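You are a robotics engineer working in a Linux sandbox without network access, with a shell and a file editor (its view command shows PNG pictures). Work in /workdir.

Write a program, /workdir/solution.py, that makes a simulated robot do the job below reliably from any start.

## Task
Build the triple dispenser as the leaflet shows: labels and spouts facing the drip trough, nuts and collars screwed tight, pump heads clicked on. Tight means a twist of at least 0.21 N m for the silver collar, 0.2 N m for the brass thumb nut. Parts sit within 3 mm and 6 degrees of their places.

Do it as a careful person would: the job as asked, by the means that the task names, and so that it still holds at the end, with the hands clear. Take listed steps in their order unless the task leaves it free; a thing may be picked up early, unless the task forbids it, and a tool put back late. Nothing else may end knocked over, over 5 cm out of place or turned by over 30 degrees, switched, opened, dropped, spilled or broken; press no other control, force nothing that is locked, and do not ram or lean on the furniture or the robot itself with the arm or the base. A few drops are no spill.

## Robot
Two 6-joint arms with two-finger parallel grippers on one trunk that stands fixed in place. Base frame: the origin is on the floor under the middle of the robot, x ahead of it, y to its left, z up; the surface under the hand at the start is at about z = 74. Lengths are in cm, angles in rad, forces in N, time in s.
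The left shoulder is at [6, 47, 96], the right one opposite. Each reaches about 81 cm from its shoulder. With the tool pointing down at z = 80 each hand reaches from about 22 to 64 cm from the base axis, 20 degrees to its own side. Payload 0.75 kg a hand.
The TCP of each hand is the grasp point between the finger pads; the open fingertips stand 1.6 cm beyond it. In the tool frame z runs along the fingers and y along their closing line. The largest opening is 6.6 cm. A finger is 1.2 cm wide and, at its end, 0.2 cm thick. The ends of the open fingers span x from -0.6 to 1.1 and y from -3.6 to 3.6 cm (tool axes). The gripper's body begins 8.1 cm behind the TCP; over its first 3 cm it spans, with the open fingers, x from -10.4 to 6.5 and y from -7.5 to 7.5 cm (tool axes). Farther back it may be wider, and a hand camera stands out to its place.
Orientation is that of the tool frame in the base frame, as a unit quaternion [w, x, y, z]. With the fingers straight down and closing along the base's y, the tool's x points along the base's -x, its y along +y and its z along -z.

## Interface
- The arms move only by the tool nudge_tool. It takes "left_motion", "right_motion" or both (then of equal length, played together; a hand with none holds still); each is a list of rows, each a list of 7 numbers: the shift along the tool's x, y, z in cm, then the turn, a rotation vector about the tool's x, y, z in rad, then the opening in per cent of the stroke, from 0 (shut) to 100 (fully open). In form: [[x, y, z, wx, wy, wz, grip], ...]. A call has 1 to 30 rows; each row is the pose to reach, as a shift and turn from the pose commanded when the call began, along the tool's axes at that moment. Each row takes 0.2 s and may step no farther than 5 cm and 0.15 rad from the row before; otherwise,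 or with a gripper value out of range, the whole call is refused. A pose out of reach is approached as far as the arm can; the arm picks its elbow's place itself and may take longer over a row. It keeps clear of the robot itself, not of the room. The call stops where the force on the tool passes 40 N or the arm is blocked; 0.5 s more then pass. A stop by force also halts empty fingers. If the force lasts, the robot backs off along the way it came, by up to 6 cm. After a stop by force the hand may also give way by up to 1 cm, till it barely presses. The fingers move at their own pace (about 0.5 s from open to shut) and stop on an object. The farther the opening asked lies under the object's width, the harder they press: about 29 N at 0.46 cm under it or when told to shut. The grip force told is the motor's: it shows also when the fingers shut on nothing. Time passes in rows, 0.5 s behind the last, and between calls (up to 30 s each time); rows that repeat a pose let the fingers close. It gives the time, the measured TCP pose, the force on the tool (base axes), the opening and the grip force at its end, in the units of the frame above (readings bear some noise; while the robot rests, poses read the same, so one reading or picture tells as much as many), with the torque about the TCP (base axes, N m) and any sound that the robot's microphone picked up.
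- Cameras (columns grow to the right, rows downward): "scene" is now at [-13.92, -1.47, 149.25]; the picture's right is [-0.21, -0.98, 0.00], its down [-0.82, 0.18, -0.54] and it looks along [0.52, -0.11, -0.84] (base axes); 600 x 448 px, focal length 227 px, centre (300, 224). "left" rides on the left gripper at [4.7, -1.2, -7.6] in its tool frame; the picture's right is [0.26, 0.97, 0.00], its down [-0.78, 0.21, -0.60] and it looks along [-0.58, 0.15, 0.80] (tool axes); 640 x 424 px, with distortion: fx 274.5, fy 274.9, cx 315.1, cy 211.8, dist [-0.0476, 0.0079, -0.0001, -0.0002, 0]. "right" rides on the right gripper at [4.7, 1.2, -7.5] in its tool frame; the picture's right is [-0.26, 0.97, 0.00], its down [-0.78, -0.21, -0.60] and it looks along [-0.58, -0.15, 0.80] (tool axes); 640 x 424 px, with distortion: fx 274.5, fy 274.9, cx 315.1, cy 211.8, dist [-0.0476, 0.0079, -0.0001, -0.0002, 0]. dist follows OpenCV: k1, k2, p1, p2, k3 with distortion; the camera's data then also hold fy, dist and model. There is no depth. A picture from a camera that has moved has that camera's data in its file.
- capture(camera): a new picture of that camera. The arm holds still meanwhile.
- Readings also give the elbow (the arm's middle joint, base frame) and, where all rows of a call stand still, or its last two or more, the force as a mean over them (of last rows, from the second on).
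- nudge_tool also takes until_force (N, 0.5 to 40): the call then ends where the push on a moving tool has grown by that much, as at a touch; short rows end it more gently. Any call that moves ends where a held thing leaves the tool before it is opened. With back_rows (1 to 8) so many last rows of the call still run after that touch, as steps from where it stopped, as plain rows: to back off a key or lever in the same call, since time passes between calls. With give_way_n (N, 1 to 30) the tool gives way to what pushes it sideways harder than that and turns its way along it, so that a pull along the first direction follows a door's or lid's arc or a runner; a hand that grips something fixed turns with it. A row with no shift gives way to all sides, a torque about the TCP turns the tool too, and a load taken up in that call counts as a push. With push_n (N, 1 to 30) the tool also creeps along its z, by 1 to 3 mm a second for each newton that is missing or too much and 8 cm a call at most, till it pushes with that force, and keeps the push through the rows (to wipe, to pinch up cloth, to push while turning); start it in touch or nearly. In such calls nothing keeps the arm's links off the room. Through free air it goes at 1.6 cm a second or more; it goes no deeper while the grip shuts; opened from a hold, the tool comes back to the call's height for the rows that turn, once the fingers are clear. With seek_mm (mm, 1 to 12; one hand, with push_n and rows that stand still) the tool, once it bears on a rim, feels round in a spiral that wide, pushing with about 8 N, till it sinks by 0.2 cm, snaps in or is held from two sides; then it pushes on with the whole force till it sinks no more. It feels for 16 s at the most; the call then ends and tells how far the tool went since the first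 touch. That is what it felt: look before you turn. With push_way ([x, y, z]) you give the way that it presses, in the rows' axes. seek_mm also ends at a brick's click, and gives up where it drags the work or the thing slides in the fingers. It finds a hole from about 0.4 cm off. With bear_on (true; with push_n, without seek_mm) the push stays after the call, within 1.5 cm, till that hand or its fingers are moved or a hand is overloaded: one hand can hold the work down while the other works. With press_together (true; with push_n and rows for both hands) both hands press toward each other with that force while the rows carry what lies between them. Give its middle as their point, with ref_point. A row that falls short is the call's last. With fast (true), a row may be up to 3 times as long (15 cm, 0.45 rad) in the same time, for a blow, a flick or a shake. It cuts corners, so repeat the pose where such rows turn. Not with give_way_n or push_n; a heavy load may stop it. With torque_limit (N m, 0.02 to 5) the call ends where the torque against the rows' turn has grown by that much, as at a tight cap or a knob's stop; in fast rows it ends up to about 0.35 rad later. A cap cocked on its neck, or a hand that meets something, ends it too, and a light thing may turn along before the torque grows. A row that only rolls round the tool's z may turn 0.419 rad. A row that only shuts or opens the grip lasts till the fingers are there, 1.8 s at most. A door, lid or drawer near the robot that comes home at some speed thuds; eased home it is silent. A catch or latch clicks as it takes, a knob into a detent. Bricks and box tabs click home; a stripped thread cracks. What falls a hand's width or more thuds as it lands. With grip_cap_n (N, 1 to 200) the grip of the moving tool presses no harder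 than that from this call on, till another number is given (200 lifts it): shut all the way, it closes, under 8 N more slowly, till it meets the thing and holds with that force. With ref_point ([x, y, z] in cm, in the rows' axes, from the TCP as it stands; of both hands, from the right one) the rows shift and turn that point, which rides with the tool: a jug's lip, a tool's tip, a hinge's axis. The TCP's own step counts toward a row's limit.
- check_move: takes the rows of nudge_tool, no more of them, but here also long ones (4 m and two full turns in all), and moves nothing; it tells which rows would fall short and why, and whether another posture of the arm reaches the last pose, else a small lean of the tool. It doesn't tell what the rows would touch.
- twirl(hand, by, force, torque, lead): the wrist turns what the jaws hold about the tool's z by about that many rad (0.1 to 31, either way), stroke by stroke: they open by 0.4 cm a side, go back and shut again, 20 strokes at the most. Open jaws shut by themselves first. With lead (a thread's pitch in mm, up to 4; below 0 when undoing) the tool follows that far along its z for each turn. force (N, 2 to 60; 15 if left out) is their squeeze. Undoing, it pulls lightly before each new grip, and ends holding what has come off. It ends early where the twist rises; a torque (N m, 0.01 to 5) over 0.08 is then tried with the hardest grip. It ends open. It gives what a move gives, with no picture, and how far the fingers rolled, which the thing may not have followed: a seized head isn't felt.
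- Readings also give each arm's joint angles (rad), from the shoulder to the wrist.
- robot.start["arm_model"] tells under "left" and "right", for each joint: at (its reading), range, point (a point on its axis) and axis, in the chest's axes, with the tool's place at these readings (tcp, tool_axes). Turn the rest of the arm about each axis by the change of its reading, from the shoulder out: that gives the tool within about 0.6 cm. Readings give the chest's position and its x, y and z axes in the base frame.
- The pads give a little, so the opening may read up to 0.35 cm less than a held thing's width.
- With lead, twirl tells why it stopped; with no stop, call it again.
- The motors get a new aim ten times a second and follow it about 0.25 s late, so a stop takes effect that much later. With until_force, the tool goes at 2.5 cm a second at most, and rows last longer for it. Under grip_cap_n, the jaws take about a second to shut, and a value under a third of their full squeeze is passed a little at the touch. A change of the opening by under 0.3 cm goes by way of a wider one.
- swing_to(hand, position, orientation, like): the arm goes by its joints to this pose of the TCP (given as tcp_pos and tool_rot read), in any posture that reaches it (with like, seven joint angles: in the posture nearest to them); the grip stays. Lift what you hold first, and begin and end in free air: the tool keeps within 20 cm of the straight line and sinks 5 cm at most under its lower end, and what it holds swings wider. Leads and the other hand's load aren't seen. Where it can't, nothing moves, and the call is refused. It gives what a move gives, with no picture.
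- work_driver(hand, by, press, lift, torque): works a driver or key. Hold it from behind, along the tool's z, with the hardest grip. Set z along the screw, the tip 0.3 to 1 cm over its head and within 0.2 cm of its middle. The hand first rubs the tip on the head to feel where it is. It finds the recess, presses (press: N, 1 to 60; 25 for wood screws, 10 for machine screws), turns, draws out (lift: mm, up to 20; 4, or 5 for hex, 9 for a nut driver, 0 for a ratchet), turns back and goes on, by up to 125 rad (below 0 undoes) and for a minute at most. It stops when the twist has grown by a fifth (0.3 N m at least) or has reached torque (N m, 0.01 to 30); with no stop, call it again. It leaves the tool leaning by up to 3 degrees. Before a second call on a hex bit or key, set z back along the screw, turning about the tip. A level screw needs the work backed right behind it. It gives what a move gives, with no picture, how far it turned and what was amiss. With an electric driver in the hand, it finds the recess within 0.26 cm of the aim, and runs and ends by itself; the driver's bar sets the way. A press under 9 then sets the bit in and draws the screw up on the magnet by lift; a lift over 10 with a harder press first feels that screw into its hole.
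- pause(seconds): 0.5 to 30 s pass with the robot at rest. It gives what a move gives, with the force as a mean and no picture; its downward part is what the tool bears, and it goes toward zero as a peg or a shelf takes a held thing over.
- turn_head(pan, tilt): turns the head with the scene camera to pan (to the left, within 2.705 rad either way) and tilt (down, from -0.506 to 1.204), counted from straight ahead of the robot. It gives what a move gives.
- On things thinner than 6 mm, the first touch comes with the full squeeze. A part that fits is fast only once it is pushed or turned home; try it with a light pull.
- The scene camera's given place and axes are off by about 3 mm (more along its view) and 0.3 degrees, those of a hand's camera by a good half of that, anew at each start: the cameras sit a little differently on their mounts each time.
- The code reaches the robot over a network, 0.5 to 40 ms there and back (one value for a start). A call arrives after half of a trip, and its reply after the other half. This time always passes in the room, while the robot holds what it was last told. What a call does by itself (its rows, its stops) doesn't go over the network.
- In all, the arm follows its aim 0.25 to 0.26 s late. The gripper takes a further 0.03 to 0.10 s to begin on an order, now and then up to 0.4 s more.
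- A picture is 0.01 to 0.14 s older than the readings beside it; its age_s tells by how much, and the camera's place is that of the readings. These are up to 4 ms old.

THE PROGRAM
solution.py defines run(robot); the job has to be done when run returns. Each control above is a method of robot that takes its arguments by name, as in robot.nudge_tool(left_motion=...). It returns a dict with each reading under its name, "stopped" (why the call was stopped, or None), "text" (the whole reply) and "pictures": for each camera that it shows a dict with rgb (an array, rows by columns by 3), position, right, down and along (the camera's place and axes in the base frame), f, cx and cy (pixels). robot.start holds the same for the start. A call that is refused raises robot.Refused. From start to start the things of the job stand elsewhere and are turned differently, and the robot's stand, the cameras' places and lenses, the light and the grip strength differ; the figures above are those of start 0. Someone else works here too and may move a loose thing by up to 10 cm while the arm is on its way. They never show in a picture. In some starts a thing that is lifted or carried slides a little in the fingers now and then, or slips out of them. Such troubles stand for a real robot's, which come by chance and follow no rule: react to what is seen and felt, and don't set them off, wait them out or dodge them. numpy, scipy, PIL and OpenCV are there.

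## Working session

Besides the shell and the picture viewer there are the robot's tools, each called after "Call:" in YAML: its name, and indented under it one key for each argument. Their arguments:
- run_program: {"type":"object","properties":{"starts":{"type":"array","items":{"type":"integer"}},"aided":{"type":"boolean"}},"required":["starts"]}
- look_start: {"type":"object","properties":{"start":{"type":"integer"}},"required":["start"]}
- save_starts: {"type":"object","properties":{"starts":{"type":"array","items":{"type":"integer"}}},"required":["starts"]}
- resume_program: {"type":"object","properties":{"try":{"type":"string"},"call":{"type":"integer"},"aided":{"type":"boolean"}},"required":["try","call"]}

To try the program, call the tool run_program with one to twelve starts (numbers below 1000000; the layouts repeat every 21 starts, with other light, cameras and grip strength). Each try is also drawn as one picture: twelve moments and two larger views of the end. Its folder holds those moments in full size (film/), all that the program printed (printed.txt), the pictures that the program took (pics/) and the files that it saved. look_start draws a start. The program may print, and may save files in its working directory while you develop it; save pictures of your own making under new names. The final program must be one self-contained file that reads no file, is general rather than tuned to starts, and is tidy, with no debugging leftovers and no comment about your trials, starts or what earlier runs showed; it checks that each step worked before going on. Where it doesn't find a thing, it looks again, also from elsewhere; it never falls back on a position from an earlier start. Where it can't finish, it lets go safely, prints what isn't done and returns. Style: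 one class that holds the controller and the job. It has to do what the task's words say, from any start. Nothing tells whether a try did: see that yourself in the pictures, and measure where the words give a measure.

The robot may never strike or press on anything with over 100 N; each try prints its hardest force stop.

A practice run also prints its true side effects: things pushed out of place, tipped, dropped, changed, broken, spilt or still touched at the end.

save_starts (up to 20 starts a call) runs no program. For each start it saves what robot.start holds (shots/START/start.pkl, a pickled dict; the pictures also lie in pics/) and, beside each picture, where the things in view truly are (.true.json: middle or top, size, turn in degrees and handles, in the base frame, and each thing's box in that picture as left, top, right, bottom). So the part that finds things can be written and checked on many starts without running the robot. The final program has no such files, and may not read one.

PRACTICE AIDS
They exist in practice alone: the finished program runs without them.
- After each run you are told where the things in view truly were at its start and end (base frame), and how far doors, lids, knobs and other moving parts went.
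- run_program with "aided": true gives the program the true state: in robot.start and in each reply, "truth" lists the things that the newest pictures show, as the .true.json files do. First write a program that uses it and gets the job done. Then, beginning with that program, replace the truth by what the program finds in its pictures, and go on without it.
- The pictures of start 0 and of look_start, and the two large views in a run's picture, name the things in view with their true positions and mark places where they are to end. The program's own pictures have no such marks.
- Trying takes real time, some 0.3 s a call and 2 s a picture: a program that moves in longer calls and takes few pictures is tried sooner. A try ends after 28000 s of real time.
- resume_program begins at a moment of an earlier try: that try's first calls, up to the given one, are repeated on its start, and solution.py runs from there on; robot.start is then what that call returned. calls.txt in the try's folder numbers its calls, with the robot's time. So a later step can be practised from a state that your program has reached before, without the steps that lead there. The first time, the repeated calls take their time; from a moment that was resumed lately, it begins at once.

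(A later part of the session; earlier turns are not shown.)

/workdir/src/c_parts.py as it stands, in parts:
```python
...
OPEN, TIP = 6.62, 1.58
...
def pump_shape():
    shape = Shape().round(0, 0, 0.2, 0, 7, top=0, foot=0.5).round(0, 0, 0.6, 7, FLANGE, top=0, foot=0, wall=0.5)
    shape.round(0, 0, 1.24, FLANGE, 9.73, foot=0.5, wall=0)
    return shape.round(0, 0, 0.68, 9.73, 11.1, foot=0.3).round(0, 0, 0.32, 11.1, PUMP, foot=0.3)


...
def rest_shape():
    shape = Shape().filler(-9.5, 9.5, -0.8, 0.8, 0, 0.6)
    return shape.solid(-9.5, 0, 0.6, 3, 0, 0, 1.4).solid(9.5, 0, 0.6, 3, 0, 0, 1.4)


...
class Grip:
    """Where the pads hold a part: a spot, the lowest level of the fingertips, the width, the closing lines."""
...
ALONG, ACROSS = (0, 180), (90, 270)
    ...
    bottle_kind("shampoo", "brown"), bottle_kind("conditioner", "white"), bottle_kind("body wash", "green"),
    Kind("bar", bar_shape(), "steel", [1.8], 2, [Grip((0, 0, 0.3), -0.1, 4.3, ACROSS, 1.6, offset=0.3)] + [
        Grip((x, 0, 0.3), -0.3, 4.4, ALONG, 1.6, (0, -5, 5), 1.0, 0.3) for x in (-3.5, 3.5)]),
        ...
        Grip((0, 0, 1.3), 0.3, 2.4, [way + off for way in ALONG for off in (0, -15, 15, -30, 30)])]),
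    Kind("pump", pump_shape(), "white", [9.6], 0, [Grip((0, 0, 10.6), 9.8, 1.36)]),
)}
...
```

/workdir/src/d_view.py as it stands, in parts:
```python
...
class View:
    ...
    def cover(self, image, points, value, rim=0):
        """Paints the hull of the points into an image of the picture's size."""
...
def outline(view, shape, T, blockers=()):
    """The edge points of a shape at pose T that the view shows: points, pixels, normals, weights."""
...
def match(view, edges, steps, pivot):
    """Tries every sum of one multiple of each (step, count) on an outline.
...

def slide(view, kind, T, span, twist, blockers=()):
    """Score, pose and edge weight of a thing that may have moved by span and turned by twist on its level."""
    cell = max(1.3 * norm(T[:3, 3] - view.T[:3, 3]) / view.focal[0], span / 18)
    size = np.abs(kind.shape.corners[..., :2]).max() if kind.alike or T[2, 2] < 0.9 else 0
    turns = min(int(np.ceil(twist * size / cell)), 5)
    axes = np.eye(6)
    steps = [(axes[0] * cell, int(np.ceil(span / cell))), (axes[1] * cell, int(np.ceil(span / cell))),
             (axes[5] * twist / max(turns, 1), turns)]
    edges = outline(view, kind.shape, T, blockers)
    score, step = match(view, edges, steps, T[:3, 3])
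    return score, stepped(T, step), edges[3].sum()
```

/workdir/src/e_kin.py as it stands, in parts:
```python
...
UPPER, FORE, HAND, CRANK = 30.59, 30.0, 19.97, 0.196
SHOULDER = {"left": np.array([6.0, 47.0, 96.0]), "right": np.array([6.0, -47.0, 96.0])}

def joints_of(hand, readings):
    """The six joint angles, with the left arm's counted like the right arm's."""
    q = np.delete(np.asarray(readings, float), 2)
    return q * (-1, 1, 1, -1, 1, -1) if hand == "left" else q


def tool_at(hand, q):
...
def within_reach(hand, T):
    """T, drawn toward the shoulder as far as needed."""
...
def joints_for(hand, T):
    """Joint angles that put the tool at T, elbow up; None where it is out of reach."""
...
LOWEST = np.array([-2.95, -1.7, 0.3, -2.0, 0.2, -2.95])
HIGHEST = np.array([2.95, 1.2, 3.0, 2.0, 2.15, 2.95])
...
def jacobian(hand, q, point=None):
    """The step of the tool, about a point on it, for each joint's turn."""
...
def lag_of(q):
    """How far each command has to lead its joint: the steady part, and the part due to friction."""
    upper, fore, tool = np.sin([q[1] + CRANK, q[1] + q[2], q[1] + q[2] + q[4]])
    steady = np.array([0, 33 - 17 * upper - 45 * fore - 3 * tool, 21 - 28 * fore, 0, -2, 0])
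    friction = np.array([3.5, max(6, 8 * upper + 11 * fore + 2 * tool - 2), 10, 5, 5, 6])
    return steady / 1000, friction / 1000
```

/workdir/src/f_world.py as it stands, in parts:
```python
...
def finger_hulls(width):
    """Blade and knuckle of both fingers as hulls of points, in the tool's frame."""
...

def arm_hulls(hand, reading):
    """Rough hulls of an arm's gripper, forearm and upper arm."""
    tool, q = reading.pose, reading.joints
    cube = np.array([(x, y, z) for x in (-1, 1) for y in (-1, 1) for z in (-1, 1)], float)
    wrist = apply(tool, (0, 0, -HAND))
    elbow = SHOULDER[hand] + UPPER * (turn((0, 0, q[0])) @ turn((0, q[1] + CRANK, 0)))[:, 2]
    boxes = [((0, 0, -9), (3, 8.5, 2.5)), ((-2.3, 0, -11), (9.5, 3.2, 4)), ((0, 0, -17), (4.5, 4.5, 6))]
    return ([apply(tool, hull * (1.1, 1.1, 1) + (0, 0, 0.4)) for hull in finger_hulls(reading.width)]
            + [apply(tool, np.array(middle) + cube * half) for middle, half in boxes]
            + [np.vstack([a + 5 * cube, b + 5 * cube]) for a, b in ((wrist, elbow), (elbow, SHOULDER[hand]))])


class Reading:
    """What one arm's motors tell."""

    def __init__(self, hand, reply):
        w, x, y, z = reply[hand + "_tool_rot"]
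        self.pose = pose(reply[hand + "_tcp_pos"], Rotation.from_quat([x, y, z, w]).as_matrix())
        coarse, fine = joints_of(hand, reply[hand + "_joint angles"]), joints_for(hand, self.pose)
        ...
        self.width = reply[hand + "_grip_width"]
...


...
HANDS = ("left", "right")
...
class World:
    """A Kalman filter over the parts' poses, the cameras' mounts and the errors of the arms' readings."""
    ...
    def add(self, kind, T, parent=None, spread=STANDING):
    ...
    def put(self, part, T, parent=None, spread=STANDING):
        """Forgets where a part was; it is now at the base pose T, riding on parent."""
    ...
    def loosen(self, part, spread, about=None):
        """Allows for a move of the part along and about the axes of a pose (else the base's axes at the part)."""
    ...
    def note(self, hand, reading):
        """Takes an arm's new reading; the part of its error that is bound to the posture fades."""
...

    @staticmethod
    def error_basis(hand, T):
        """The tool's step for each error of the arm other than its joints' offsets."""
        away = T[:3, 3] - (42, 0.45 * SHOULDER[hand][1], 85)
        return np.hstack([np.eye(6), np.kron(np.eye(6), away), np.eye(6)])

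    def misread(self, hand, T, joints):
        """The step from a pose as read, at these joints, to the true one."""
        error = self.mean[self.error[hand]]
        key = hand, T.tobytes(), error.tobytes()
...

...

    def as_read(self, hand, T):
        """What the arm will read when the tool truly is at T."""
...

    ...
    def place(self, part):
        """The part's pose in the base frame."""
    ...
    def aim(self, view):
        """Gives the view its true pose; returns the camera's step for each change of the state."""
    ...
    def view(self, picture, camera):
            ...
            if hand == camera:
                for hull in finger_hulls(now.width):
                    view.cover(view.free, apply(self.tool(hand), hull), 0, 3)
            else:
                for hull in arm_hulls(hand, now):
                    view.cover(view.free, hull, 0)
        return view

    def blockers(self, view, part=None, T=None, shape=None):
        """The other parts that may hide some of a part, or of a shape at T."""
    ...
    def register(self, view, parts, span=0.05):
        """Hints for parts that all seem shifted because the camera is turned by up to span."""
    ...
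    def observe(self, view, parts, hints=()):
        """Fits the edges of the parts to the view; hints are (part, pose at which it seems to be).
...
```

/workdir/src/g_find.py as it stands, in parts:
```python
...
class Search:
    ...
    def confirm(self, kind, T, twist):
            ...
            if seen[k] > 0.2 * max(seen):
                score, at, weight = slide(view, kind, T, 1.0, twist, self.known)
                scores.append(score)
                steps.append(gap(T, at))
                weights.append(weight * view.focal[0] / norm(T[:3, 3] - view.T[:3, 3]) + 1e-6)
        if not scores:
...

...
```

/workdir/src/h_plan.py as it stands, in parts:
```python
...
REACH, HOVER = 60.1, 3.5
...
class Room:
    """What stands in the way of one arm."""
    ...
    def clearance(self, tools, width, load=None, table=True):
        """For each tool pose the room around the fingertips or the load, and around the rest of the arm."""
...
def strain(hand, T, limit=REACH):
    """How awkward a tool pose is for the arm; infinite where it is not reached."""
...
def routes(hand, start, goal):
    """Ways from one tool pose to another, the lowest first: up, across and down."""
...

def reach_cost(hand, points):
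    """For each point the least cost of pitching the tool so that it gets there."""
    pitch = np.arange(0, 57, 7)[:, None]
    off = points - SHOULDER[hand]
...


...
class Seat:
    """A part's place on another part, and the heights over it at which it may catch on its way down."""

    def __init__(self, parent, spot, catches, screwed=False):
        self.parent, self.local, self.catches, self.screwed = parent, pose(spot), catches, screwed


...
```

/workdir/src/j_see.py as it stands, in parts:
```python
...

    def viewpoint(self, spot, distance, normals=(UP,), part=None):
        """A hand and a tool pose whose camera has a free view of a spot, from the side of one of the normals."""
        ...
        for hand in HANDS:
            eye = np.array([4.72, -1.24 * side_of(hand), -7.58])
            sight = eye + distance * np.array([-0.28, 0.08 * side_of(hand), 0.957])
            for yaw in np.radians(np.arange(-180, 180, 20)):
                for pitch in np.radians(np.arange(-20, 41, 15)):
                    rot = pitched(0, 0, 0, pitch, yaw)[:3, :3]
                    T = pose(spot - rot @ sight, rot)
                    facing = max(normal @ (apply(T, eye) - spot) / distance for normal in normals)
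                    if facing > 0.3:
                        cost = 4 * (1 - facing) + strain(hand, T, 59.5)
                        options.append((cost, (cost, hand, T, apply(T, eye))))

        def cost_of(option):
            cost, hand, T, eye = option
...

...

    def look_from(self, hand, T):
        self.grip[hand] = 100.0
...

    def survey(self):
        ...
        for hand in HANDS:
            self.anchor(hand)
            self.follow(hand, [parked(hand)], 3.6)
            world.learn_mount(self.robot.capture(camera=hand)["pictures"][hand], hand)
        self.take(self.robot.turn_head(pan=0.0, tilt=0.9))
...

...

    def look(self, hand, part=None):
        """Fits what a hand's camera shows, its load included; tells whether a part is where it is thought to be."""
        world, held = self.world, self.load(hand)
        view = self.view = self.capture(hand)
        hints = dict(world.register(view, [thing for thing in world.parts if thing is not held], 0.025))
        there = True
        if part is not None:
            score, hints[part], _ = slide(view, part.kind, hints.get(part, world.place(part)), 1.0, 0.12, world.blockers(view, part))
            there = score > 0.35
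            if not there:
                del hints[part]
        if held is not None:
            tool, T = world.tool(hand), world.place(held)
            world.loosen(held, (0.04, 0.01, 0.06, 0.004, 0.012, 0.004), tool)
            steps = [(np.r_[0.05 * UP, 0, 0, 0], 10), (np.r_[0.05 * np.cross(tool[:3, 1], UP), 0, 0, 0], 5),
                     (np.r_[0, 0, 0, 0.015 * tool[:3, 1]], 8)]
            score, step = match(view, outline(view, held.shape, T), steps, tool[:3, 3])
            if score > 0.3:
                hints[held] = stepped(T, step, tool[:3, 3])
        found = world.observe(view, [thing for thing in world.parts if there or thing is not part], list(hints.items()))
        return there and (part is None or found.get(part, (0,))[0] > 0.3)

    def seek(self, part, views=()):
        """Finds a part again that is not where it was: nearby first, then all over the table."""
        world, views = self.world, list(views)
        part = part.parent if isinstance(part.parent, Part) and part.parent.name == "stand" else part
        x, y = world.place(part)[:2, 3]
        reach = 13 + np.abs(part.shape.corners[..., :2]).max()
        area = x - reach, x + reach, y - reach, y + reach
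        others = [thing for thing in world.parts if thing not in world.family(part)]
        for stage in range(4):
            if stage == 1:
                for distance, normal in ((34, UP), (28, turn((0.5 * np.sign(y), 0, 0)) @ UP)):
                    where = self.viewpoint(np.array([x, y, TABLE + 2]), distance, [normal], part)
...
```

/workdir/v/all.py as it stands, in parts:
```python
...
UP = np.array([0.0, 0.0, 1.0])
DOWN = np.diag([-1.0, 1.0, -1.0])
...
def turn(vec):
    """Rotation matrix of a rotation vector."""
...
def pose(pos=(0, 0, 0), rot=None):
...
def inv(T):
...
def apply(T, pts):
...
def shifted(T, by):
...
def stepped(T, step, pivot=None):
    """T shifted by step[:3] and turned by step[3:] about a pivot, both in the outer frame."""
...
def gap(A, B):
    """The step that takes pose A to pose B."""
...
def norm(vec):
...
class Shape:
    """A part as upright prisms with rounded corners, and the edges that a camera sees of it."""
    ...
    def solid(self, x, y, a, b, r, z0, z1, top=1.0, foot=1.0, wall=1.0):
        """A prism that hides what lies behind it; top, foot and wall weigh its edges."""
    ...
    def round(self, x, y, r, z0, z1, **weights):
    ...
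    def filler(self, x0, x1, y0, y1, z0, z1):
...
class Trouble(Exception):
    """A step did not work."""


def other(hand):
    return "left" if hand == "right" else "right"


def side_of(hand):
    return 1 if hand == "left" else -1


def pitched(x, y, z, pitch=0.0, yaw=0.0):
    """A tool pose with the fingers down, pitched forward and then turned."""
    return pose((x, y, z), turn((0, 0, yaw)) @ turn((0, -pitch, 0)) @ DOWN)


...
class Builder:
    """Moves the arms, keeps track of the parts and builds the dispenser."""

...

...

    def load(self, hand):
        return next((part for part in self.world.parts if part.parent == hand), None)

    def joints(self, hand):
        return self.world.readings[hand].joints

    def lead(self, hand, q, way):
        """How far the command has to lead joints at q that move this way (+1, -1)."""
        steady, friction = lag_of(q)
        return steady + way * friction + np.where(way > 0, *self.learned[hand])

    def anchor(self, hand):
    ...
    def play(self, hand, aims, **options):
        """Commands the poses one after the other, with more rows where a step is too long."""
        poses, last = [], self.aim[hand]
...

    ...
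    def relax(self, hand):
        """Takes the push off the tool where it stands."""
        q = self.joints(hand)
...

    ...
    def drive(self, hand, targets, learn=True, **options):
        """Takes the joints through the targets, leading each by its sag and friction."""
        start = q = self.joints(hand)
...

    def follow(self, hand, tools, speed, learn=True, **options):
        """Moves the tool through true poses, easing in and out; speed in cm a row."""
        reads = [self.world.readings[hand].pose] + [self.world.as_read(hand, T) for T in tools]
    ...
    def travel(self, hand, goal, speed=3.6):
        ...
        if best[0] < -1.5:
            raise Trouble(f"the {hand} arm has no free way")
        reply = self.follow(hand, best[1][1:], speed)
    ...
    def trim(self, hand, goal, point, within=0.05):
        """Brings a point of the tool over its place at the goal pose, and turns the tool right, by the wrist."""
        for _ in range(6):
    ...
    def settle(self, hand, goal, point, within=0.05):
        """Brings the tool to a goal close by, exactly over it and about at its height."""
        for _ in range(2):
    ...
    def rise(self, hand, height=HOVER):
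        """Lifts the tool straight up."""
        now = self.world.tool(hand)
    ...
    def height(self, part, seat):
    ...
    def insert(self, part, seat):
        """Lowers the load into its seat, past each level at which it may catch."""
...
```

```bash
cd /workdir; cp -r src src_old1; cat > src/i_ctrl.py <<'E'


# ------------------------------------------------------------------ the controller and the job

class Trouble(Exception):
    """A step did not work."""


def pitched(x, y, z, pitch=0.0, yaw=0.0):
    """A tool pose with the fingers down, pitched forward and then turned."""
    return pose((x, y, z), turn((0, 0, yaw)) @ turn((0, -pitch, 0)) @ DOWN)


def parked(hand):
    return pitched(27, 51 * side_of(hand), 106, 0.0, -0.26 * side_of(hand))


SWEEP = ((27, 18, -0.1), (50, 21, 0.0), (52, 43, 0.0), (39, 45, -0.1), (27, 43, -0.1))
SMALLEST = np.array([0.0015, 0.003, 0.003, 0.0012, 0.0012, 0.002])
TOUCH, ROLL = 6.0, 2.75


class Builder:
    """Moves the arms, keeps track of the parts and builds the dispenser."""

    def __init__(self, robot):
        self.robot, self.world = robot, World()
        self.aim, self.grip, self.view = {}, {hand: 100.0 for hand in HANDS}, None
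        self.learned = {hand: np.zeros((2, 6)) for hand in HANDS}
        self.adrift, self.lost = set(HANDS), []
        self.take(robot.start)

    # -------------------------------------------------------------- talking to the robot

    def take(self, reply):
        for hand in HANDS:
            self.world.note(hand, Reading(hand, reply))
        return reply

    def joints(self, hand):
        return self.world.readings[hand].joints

    def lead(self, hand, q, way):
        """How far the command has to lead joints at q that move this way (+1, -1) or rest (0)."""
        steady, friction = lag_of(q)
        forth, back = self.learned[hand]
        return steady + (forth + back) / 2 + way * np.maximum(friction + (forth - back) / 2, 0)

    def anchor(self, hand):
        """Makes the commanded pose exactly known again, in free air."""
        q = self.joints(hand)
        q = np.clip(q + self.lead(hand, q, 0), LOWEST - 0.05, HIGHEST + 0.05)
        T = tool_at(hand, q)
        like = np.insert(q * (-1, 1, 1, -1, 1, -1) if hand == "left" else q, 2, 0.0)
        try:
            self.take(self.robot.swing_to(hand=hand, position=T[:3, 3].tolist(), like=like.tolist(),
                                          orientation=np.roll(Rotation.from_matrix(T[:3, :3]).as_quat(), 1).tolist()))
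            self.aim[hand] = T
            self.adrift.discard(hand)
        except self.robot.Refused:
            self.aim.setdefault(hand, self.world.readings[hand].pose)

    def send(self, hand, steps, aim, **options):
        """Plays steps that end at the pose aim; notices a lost load and a stop that was not asked for."""
        rows = [[*map(float, step), self.grip[hand]] for step in steps]
        reply = self.take(self.robot.nudge_tool(**{hand + "_motion": rows}, **options))
        stopped, part = reply["stopped"] or "", self.world.load(hand)
        self.aim[hand] = self.world.readings[hand].pose if stopped else aim
        if stopped:
            self.adrift.add(hand)
        if part is not None and ("left the tool" in stopped or self.world.readings[hand].width < part.grip.width - 0.55):
            self.lose(part)
            raise Trouble(f"the {part.name} slipped from the fingers")
        if stopped and not options:
            raise Trouble(f"the {hand} arm was {stopped}")
        return reply

    def play(self, hand, aims, **options):
        """Commands the poses one after the other, with more rows where a step is too long."""
        poses, last = [], self.aim[hand]
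        for T in aims:
            step = gap(last, T)
            count = int(max(norm(step[:3]) / 4.8, norm(step[3:]) / 0.14)) + 1
            poses += [stepped(last, step * (k + 1) / count) for k in range(count)]
            last = T
        for first in range(0, len(poses), 30):
            some, back = poses[first:first + 30], inv(self.aim[hand])
            reply = self.send(hand, [gap(np.eye(4), back @ T) for T in some], some[-1], **options)
            if reply["stopped"]:
                break
        return reply

    def roll(self, hand, to, pace=0.41, **options):
        """Turns the last joint alone toward an angle, by pace a row."""
        angle = np.clip(to - self.joints(hand)[5], -29.9 * pace, 29.9 * pace)
        angles = np.linspace(0, angle, int(abs(angle) / pace) + 2)[1:]
        return self.send(hand, [(0, 0, 0, 0, 0, a) for a in angles], self.aim[hand] @ pose(rot=turn((0, 0, angle))), **options)

    def relax(self, hand):
        """Takes the push off the tool where it stands."""
        self.drive(hand, [self.joints(hand)])

    def set_grip(self, hand, width):
        self.grip[hand] = float(np.clip(100 * width / OPEN, 0, 100))
        self.play(hand, [self.aim[hand]] * 3)
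        return self.world.readings[hand].width

    def capture(self, camera):
        return self.world.view(self.robot.capture(camera=camera)["pictures"][camera], camera)

    def lose(self, part):
        """Notes that a part has to be sought."""
        self.world.put(part, self.world.place(part))
        if part not in self.lost:
            self.lost.append(part)

    # -------------------------------------------------------------- moving

    def drive(self, hand, targets, learn=True, **options):
        """Takes the joints through the targets, leading each by its sag and friction."""
        q, aims, ways = self.joints(hand), [], np.zeros(6)
        for target in targets:
            moves = np.abs(target - q) > SMALLEST
            ways = np.where(moves, np.sign(target - q), ways)
            q = np.where(moves, target, q)
            command = q + self.lead(hand, q, ways)
            command[2] = max(command[2], CRANK + 0.08)
            aims.append(tool_at(hand, command))
        reply = self.play(hand, aims, **options)
        if learn and not reply["stopped"]:
            short = np.clip(q - self.joints(hand), -0.01, 0.01) * (0.4, 0.5, 0.5, 0.25, 0.25, 0.25)
            for row, way in enumerate((1, -1)):
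                self.learned[hand][row] = np.clip(self.learned[hand][row] + short * (ways == way), -0.02, 0.02)
        return reply

    def follow(self, hand, tools, speed, learn=True, **options):
        """Moves the tool through true poses, easing in and out; speed in cm a row."""
        reads = [self.world.readings[hand].pose] + [self.world.as_read(hand, T) for T in tools]
        steps = [gap(a, b) for a, b in zip(reads, reads[1:])]
        marks = np.r_[0, np.cumsum([max(norm(s[:3]), 30 * norm(s[3:]), 1e-6) for s in steps])]
        ramp_rows = 3 if speed > 1 else 1
        count = int(np.ceil(marks[-1] / speed)) + ramp_rows - 1
        pace = np.minimum(np.minimum(np.arange(1, count + 1), np.arange(count, 0, -1) * 0.7) / ramp_rows, 1)
        targets = []
        for at in np.cumsum(pace) / pace.sum() * marks[-1]:
            k = min(np.searchsorted(marks, at - 1e-9) - 1, len(steps) - 1)
            T = stepped(reads[k], steps[k] * (at - marks[k]) / (marks[k + 1] - marks[k]))
            targets.append(joints_for(hand, within_reach(hand, T)))
        return self.drive(hand, targets, learn, **options)

    def route(self, hand, goal):
        """The lowest way to a true pose that keeps clear of everything, and how much room it lacks."""
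        part = self.world.load(hand)
        load = None if part is None else apply(part.local, part.shape.skin)
        width = max(self.world.readings[hand].width, self.grip[hand] * OPEN / 100)
        room, best = Room(self.world, hand), (np.inf, None)
        arm = Room(self.world, hand, self.world.parts, self.world.arm(other(hand)))
        for tools in routes(hand, within_reach(hand, self.world.tool(hand)), goal):
            free = np.minimum(*room.clearance(tools, width, load))
            steps = np.arange(len(tools))
            wanted = np.minimum(np.minimum(free[0] - 0.2 + 0.5 * steps, free[-1] - 0.2 + 0.5 * steps[::-1]), 2.3)
            apart = np.minimum(*arm.clearance(tools, width, load, False))
            lack = max((wanted - free).max(), 4 * (min(apart[0] - 0.2, 2.8) - apart.min()))
            best = min(best, (lack, tools), key=lambda option: option[0])
            if lack <= 0:
                break
        return best

    def travel(self, hand, goal):
        """Takes the tool to a true pose; the other arm is parked if it is in the way."""
        if hand in self.adrift:
            self.anchor(hand)
        lack, tools = self.route(hand, goal)
        if lack > 0 and side_of(hand) * self.world.tool(other(hand))[1, 3] > -44:
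            self.park(other(hand))
            lack, tools = self.route(hand, goal)
        if lack > 1.5:
            raise Trouble(f"the {hand} arm has no free way")
        self.follow(hand, tools[1:], 3.6)

    def park(self, hand):
        lack, tools = self.route(hand, parked(hand))
        if lack > 3:
            raise Trouble(f"the {hand} arm has no free way back")
        self.follow(hand, tools[1:], 3.6)

    def rise(self, hand, height=HOVER, speed=0.8):
        """Lifts the tool straight up."""
        now = self.world.tool(hand)
        self.follow(hand, [shifted(now, UP * up) for up in np.linspace(0, height, 5)[1:]], speed)

    def trim(self, hand, goal, point, within=0.07):
        """Brings a point of the tool over its place at the goal pose, and turns the tool right, by the wrist."""
        for _ in range(4):
            now, q = self.world.tool(hand), self.joints(hand)
            miss = np.r_[(apply(goal, point) - apply(now, point))[:2], gap(now, goal)[5]]
            if norm(miss[:2]) < within and abs(miss[2]) < max(0.007, within / 12):
                break
            change = np.linalg.solve(jacobian(hand, q, apply(tool_at(hand, q), point))[[0, 1, 5], 3:], miss)
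            change = np.r_[0, 0, 0, np.clip(change, -0.05, 0.05)]
            run_up = -0.008 * np.sign(change) * (np.abs(change) > SMALLEST) * (np.abs(change) < 0.007)
            self.drive(hand, [q + run_up] * 2 * bool(run_up.any()) + [q + change])

    def settle(self, hand, goal, point, within=0.07):
        """Brings the tool to a goal close by, exactly over it and about at its height."""
        for _ in range(2):
            miss = gap(self.world.tool(hand), goal)
            if abs(miss[2]) < 0.2 and norm(miss[3:5]) < 0.025 and norm(miss[:2]) < 0.4:
                break
            if self.follow(hand, [goal], 0.4, until_force=TOUCH + 2)["stopped"]:
                break
        self.trim(hand, goal, point, within)
E
python3 - <<'E'
import re
def sub(f,a,b,n=1):
    s=open(f).read();assert s.count(a)>=1,(f,a);open(f,'w').write(s.replace(a,b) if n==0 else s.replace(a,b,n))
K='/workdir/src/e_kin.py'
sub(K,'''    steady = np.array([0, 33 - 17 * upper - 45 * fore - 3 * tool, 21 - 28 * fore, 0, -2, 0])
    friction = np.array([3.5, max(6, 8 * upper + 11 * fore + 2 * tool - 2), 10, 5, 5, 6])''','''    steady = np.array([0, 35 - 17 * upper - 45 * fore - 3 * tool, 18 - 28 * fore, 0, 1, 0])
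    friction = np.array([2.0, max(6, 8 * upper + 11 * fore + 2 * tool - 1), 8, 2, 2.5, 2.5])''')
sub(K,'''def joints_of(hand''','''def other(hand):
    return "left" if hand == "right" else "right"


def side_of(hand):
    return 1 if hand == "left" else -1


def joints_of(hand''')
F='/workdir/src/f_world.py'
s=open(F).read();a=s.index('def arm_hulls');b=s.index('class Reading')
s=s[:a]+'''GRIPPER = Shape().filler(-3, 3, -8.5, 8.5, -11.5, -6.5).filler(-11.8, 7.2, -3.2, 3.2, -15, -7).round(0, 0, 4.5, -24, -11)
FINGERS = Shape().filler(-2.5, 2.8, -6.1, 6.1, -7, -2).filler(-1.5, 1.5, -4.8, 4.8, -2, TIP)
LINK = Shape().round(0, 0, 5.5, -5, 35)


'''+s[b:]
s=s.replace('''                for hull in arm_hulls(hand, now):
                    view.cover(view.free, hull, 0)
''','''                for hull in finger_hulls(now.width):
                    view.cover(view.free, apply(self.tool(hand), hull * (1.1, 1.05, 1) + (0, 0, 0.2)), 0, 1)
                for shape, T in self.arm(hand)[1:4]:
                    for corners in shape.corners:
                        view.cover(view.free, apply(T, corners), 0)
''')
s=s.replace('''    def as_read(self''','''    def load(self, hand):
        return next((part for part in self.parts if part.parent == hand), None)

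    def arm(self, hand):
        """Shapes and poses of an arm's fingers, gripper, forearm, upper arm and load."""
        q, tool, part = self.readings[hand].joints, self.tool(hand), self.load(hand)
        upper = pose(SHOULDER[hand], turn((0, 0, q[0])) @ turn((0, q[1] + CRANK, 0)))
        fore = upper @ pose(UPPER * UP, turn((0, q[2] - CRANK, 0)))
        return [(FINGERS, tool), (GRIPPER, tool), (LINK, fore), (LINK, upper)] + ([(part.shape, self.place(part))] if part else [])

    def as_read(self''')
open(F,'w').write(s)
P='/workdir/src/h_plan.py'
sub(P,'''def reach_cost(hand, points):
    """For each point the least cost of pitching the tool so that it gets there."""
    pitch = np.arange(0, 57, 7)[:, None]''','''def reach_cost(hand, points, most=56):
    """For each point the least cost of pitching the tool, by most degrees at the most, so that it gets there."""
    pitch = np.arange(0, most + 1, 7)[:, None]''')
sub(P,'''    """A part's place on another part, and the heights over it at which it may catch on its way down."""

    def __init__(self, parent, spot, catches, screwed=False):
        self.parent, self.local, self.catches, self.screwed = parent, pose(spot), catches, screwed
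''','''    """A part's place on another part.

    catches are the heights over it at which the part may catch on its way down. A part with a thread
    of some pitch comes to rest at the height where that begins.
    """

    def __init__(self, parent, spot, catches, thread=0.0, pitch=0.0):
        self.parent, self.local, self.catches, self.thread, self.pitch = parent, pose(spot), catches, thread, pitch
''')
C='/workdir/src/c_parts.py'
sub(C,'[Grip((0, 0, 10.6), 9.8, 1.36)]','[Grip((0, 0, 10.7), 9.85, 1.36, spare=0.9)]')
sub(C,'Grip((0, 0, 0.3), -0.1, 4.3, ACROSS, 1.6, offset=0.3)','Grip((0, 0, 0.3), -0.5, 4.3, ACROSS, 1.6, offset=0.3)')
sub(C,'return shape.solid(-9.5, 0, 0.6, 3, 0, 0, 1.4).solid(9.5, 0, 0.6, 3, 0, 0, 1.4)','return shape.filler(-10.2, -8, -3, 3, 0, 1.4).filler(8, 10.2, -3, 3, 0, 1.4)')
sub(C,'shape = Shape().round(0, 0, 0.2, 0, 7, top=0, foot=0.5)','shape = Shape().round(0, 0, 0.2, 0, 7, top=0, foot=0.5, wall=1.5)')
J='/workdir/src/j_see.py'
s=open(J).read()
s=s.replace('''            self.anchor(hand)
            self.follow(hand, [parked(hand)], 3.6)''','''            self.anchor(hand)
            self.follow(hand, [parked(hand)], 3.6)''')
s=s.replace('''    def viewpoint(self, spot''','''    @staticmethod
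    def eyeing(hand, spot, distance, pitch, yaw):
        """The tool pose from which a hand's camera has a spot in the free part of its picture, and the camera's place."""
        eye = np.array([4.72, -1.24 * side_of(hand), -7.58])
        rot = pitched(0, 0, 0, pitch, yaw)[:3, :3]
        T = pose(spot - rot @ (eye + distance * np.array([-0.28, 0.08 * side_of(hand), 0.957])), rot)
        return T, apply(T, eye)

    def viewpoint(self, spot''')
a=s.index('''            eye = np.array([4.72, -1.24 * side_of(hand), -7.58])
            sight''');b=s.index('        def cost_of(option):')
s=s[:a]+'''            for yaw in np.radians(np.arange(-180, 180, 20)):
                for pitch in np.radians(np.arange(-20, 41, 15)):
                    T, eye = self.eyeing(hand, spot, distance, pitch, yaw)
                    facing = max(normal @ (eye - spot) / distance for normal in normals)
                    if facing > 0.3:
                        cost = 4 * (1 - facing) + strain(hand, T, 59.5)
                        options.append((cost, (cost, hand, T, eye)))

'''+s[b:]
s=s.replace('''    def look_from(self''','''    def watch(self, hand, spot, busy):
        """Sets a hand's camera on a spot from the side, clear of the other hand at its pose busy."""
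        room = Room(self.world, hand, extra=[(SWEPT, busy)])
        options = [(0.12 * (distance - 30) + 3 * abs(pitch - 0.8) + 1.5 * abs(yaw - 1.05),
                    self.eyeing(hand, spot, distance, pitch, -side_of(hand) * yaw)[0])
                   for distance in (30, 34, 38, 43) for pitch in (0.8, 0.6, 0.4) for yaw in (1.05, 1.3, 0.8, 1.9)]
        now = self.world.tool(hand)
        options += [(cost - 0.8, now) for cost, T in options if norm(gap(now, T) * (1, 1, 1, 25, 25, 25)) < 7.5]
        for _, T in sorted(options, key=lambda option: option[0]):
            if T is now or strain(hand, T, 59.5) < 1.5:
                if np.min(room.clearance([T], OPEN)) > 2.9:
                    self.grip[hand] = 100.0
                    return None if T is now else self.travel(hand, T)

    def look_from(self''')
a=s.index('    def look(self');b=s.index('    def seek(self')
s=s[:a]+'''    def look(self, hand, part=None):
        """Fits what a hand's camera shows, loads included; tells whether a part is where it is thought to be."""
        world = self.world
        view = self.view = self.capture(hand)
        held = [thing for thing in world.parts if thing.parent in HANDS]
        family = [] if part is None else world.family(part)
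        standing_parts = [thing for thing in world.parts if thing not in held + self.lost]
        hints = dict(world.register(view, standing_parts, 0.025))
        there = True
        if part is not None:
            T = hints.get(part, world.place(part))
            seems = T @ inv(world.place(part))
            edges = [outline(view, kin.shape, seems @ world.place(kin), world.blockers(view, kin)) for kin in family]
            score, at = slide(view, part.kind, T, 1.0, 0.12, [np.concatenate(column) for column in zip(*edges)])
            there = score > 0.35
            for kin in family:
                hints[kin] = at @ inv(world.place(part)) @ world.place(kin)
        for thing in held:
            tool, T = world.tool(thing.parent), world.place(thing)
            if thing.parent == hand:
                world.loosen(thing, (0.04, 0.01, 0.06, 0.004, 0.025, 0.004), tool)
            pivot = apply(T, thing.grip.spot)
            swing = np.clip(0.12 / np.linalg.norm(thing.shape.corners - thing.grip.spot, axis=-1).max(), 0.008, 0.04)
            steps = [(np.r_[0.06 * UP, 0, 0, 0], 9), (np.r_[0.06 * np.cross(tool[:3, 1], UP), 0, 0, 0], 4),
                     (np.r_[0, 0, 0, swing * tool[:3, 1]], int(0.17 / swing))]
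            score, step = match(view, outline(view, thing.shape, T, world.blockers(view, thing)), steps, pivot)
            if score > 0.3:
                hints[thing] = stepped(T, step, pivot)
        parts = [thing for thing in standing_parts + held if there or thing not in family]
        found = world.observe(view, parts, [hint for hint in hints.items() if hint[0] in parts])
        return there and (part is None or max(found.get(kin, (0,))[0] for kin in family) > 0.3)

'''+s[b:]
open(J,'w').write(s)
sub(F,'LINK = Shape()','SWEPT = Shape().round(0, 0, 11, -24, -7).round(0, 0, 5.5, -7, TIP)\nLINK = Shape()')
V='/workdir/src/d_view.py'
sub(V,'''def slide(view, kind, T, span, twist, blockers=()):
    """Score, pose and edge weight of a thing that may have moved by span and turned by twist on its level."""''','''def slide(view, kind, T, span, twist, edges):
    """Score and pose of a thing with these edges that may have moved by span and turned by twist on its level."""''')
sub(V,'''    edges = outline(view, kind.shape, T, blockers)
    score, step = match(view, edges, steps, T[:3, 3])
    return score, stepped(T, step), edges[3].sum()''','''    score, step = match(view, edges, steps, T[:3, 3])
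    return score, stepped(T, step)''')
G='/workdir/src/g_find.py'
sub(G,'''                score, at, weight = slide(view, kind, T, 1.0, twist, self.known)
''','''                edges = outline(view, kind.shape, T, self.known)
                score, at = slide(view, kind, T, 1.0, twist, edges)
''')
sub(G,'weights.append(weight * view','weights.append(edges[3].sum() * view')
E
```

```text
(no output)
```

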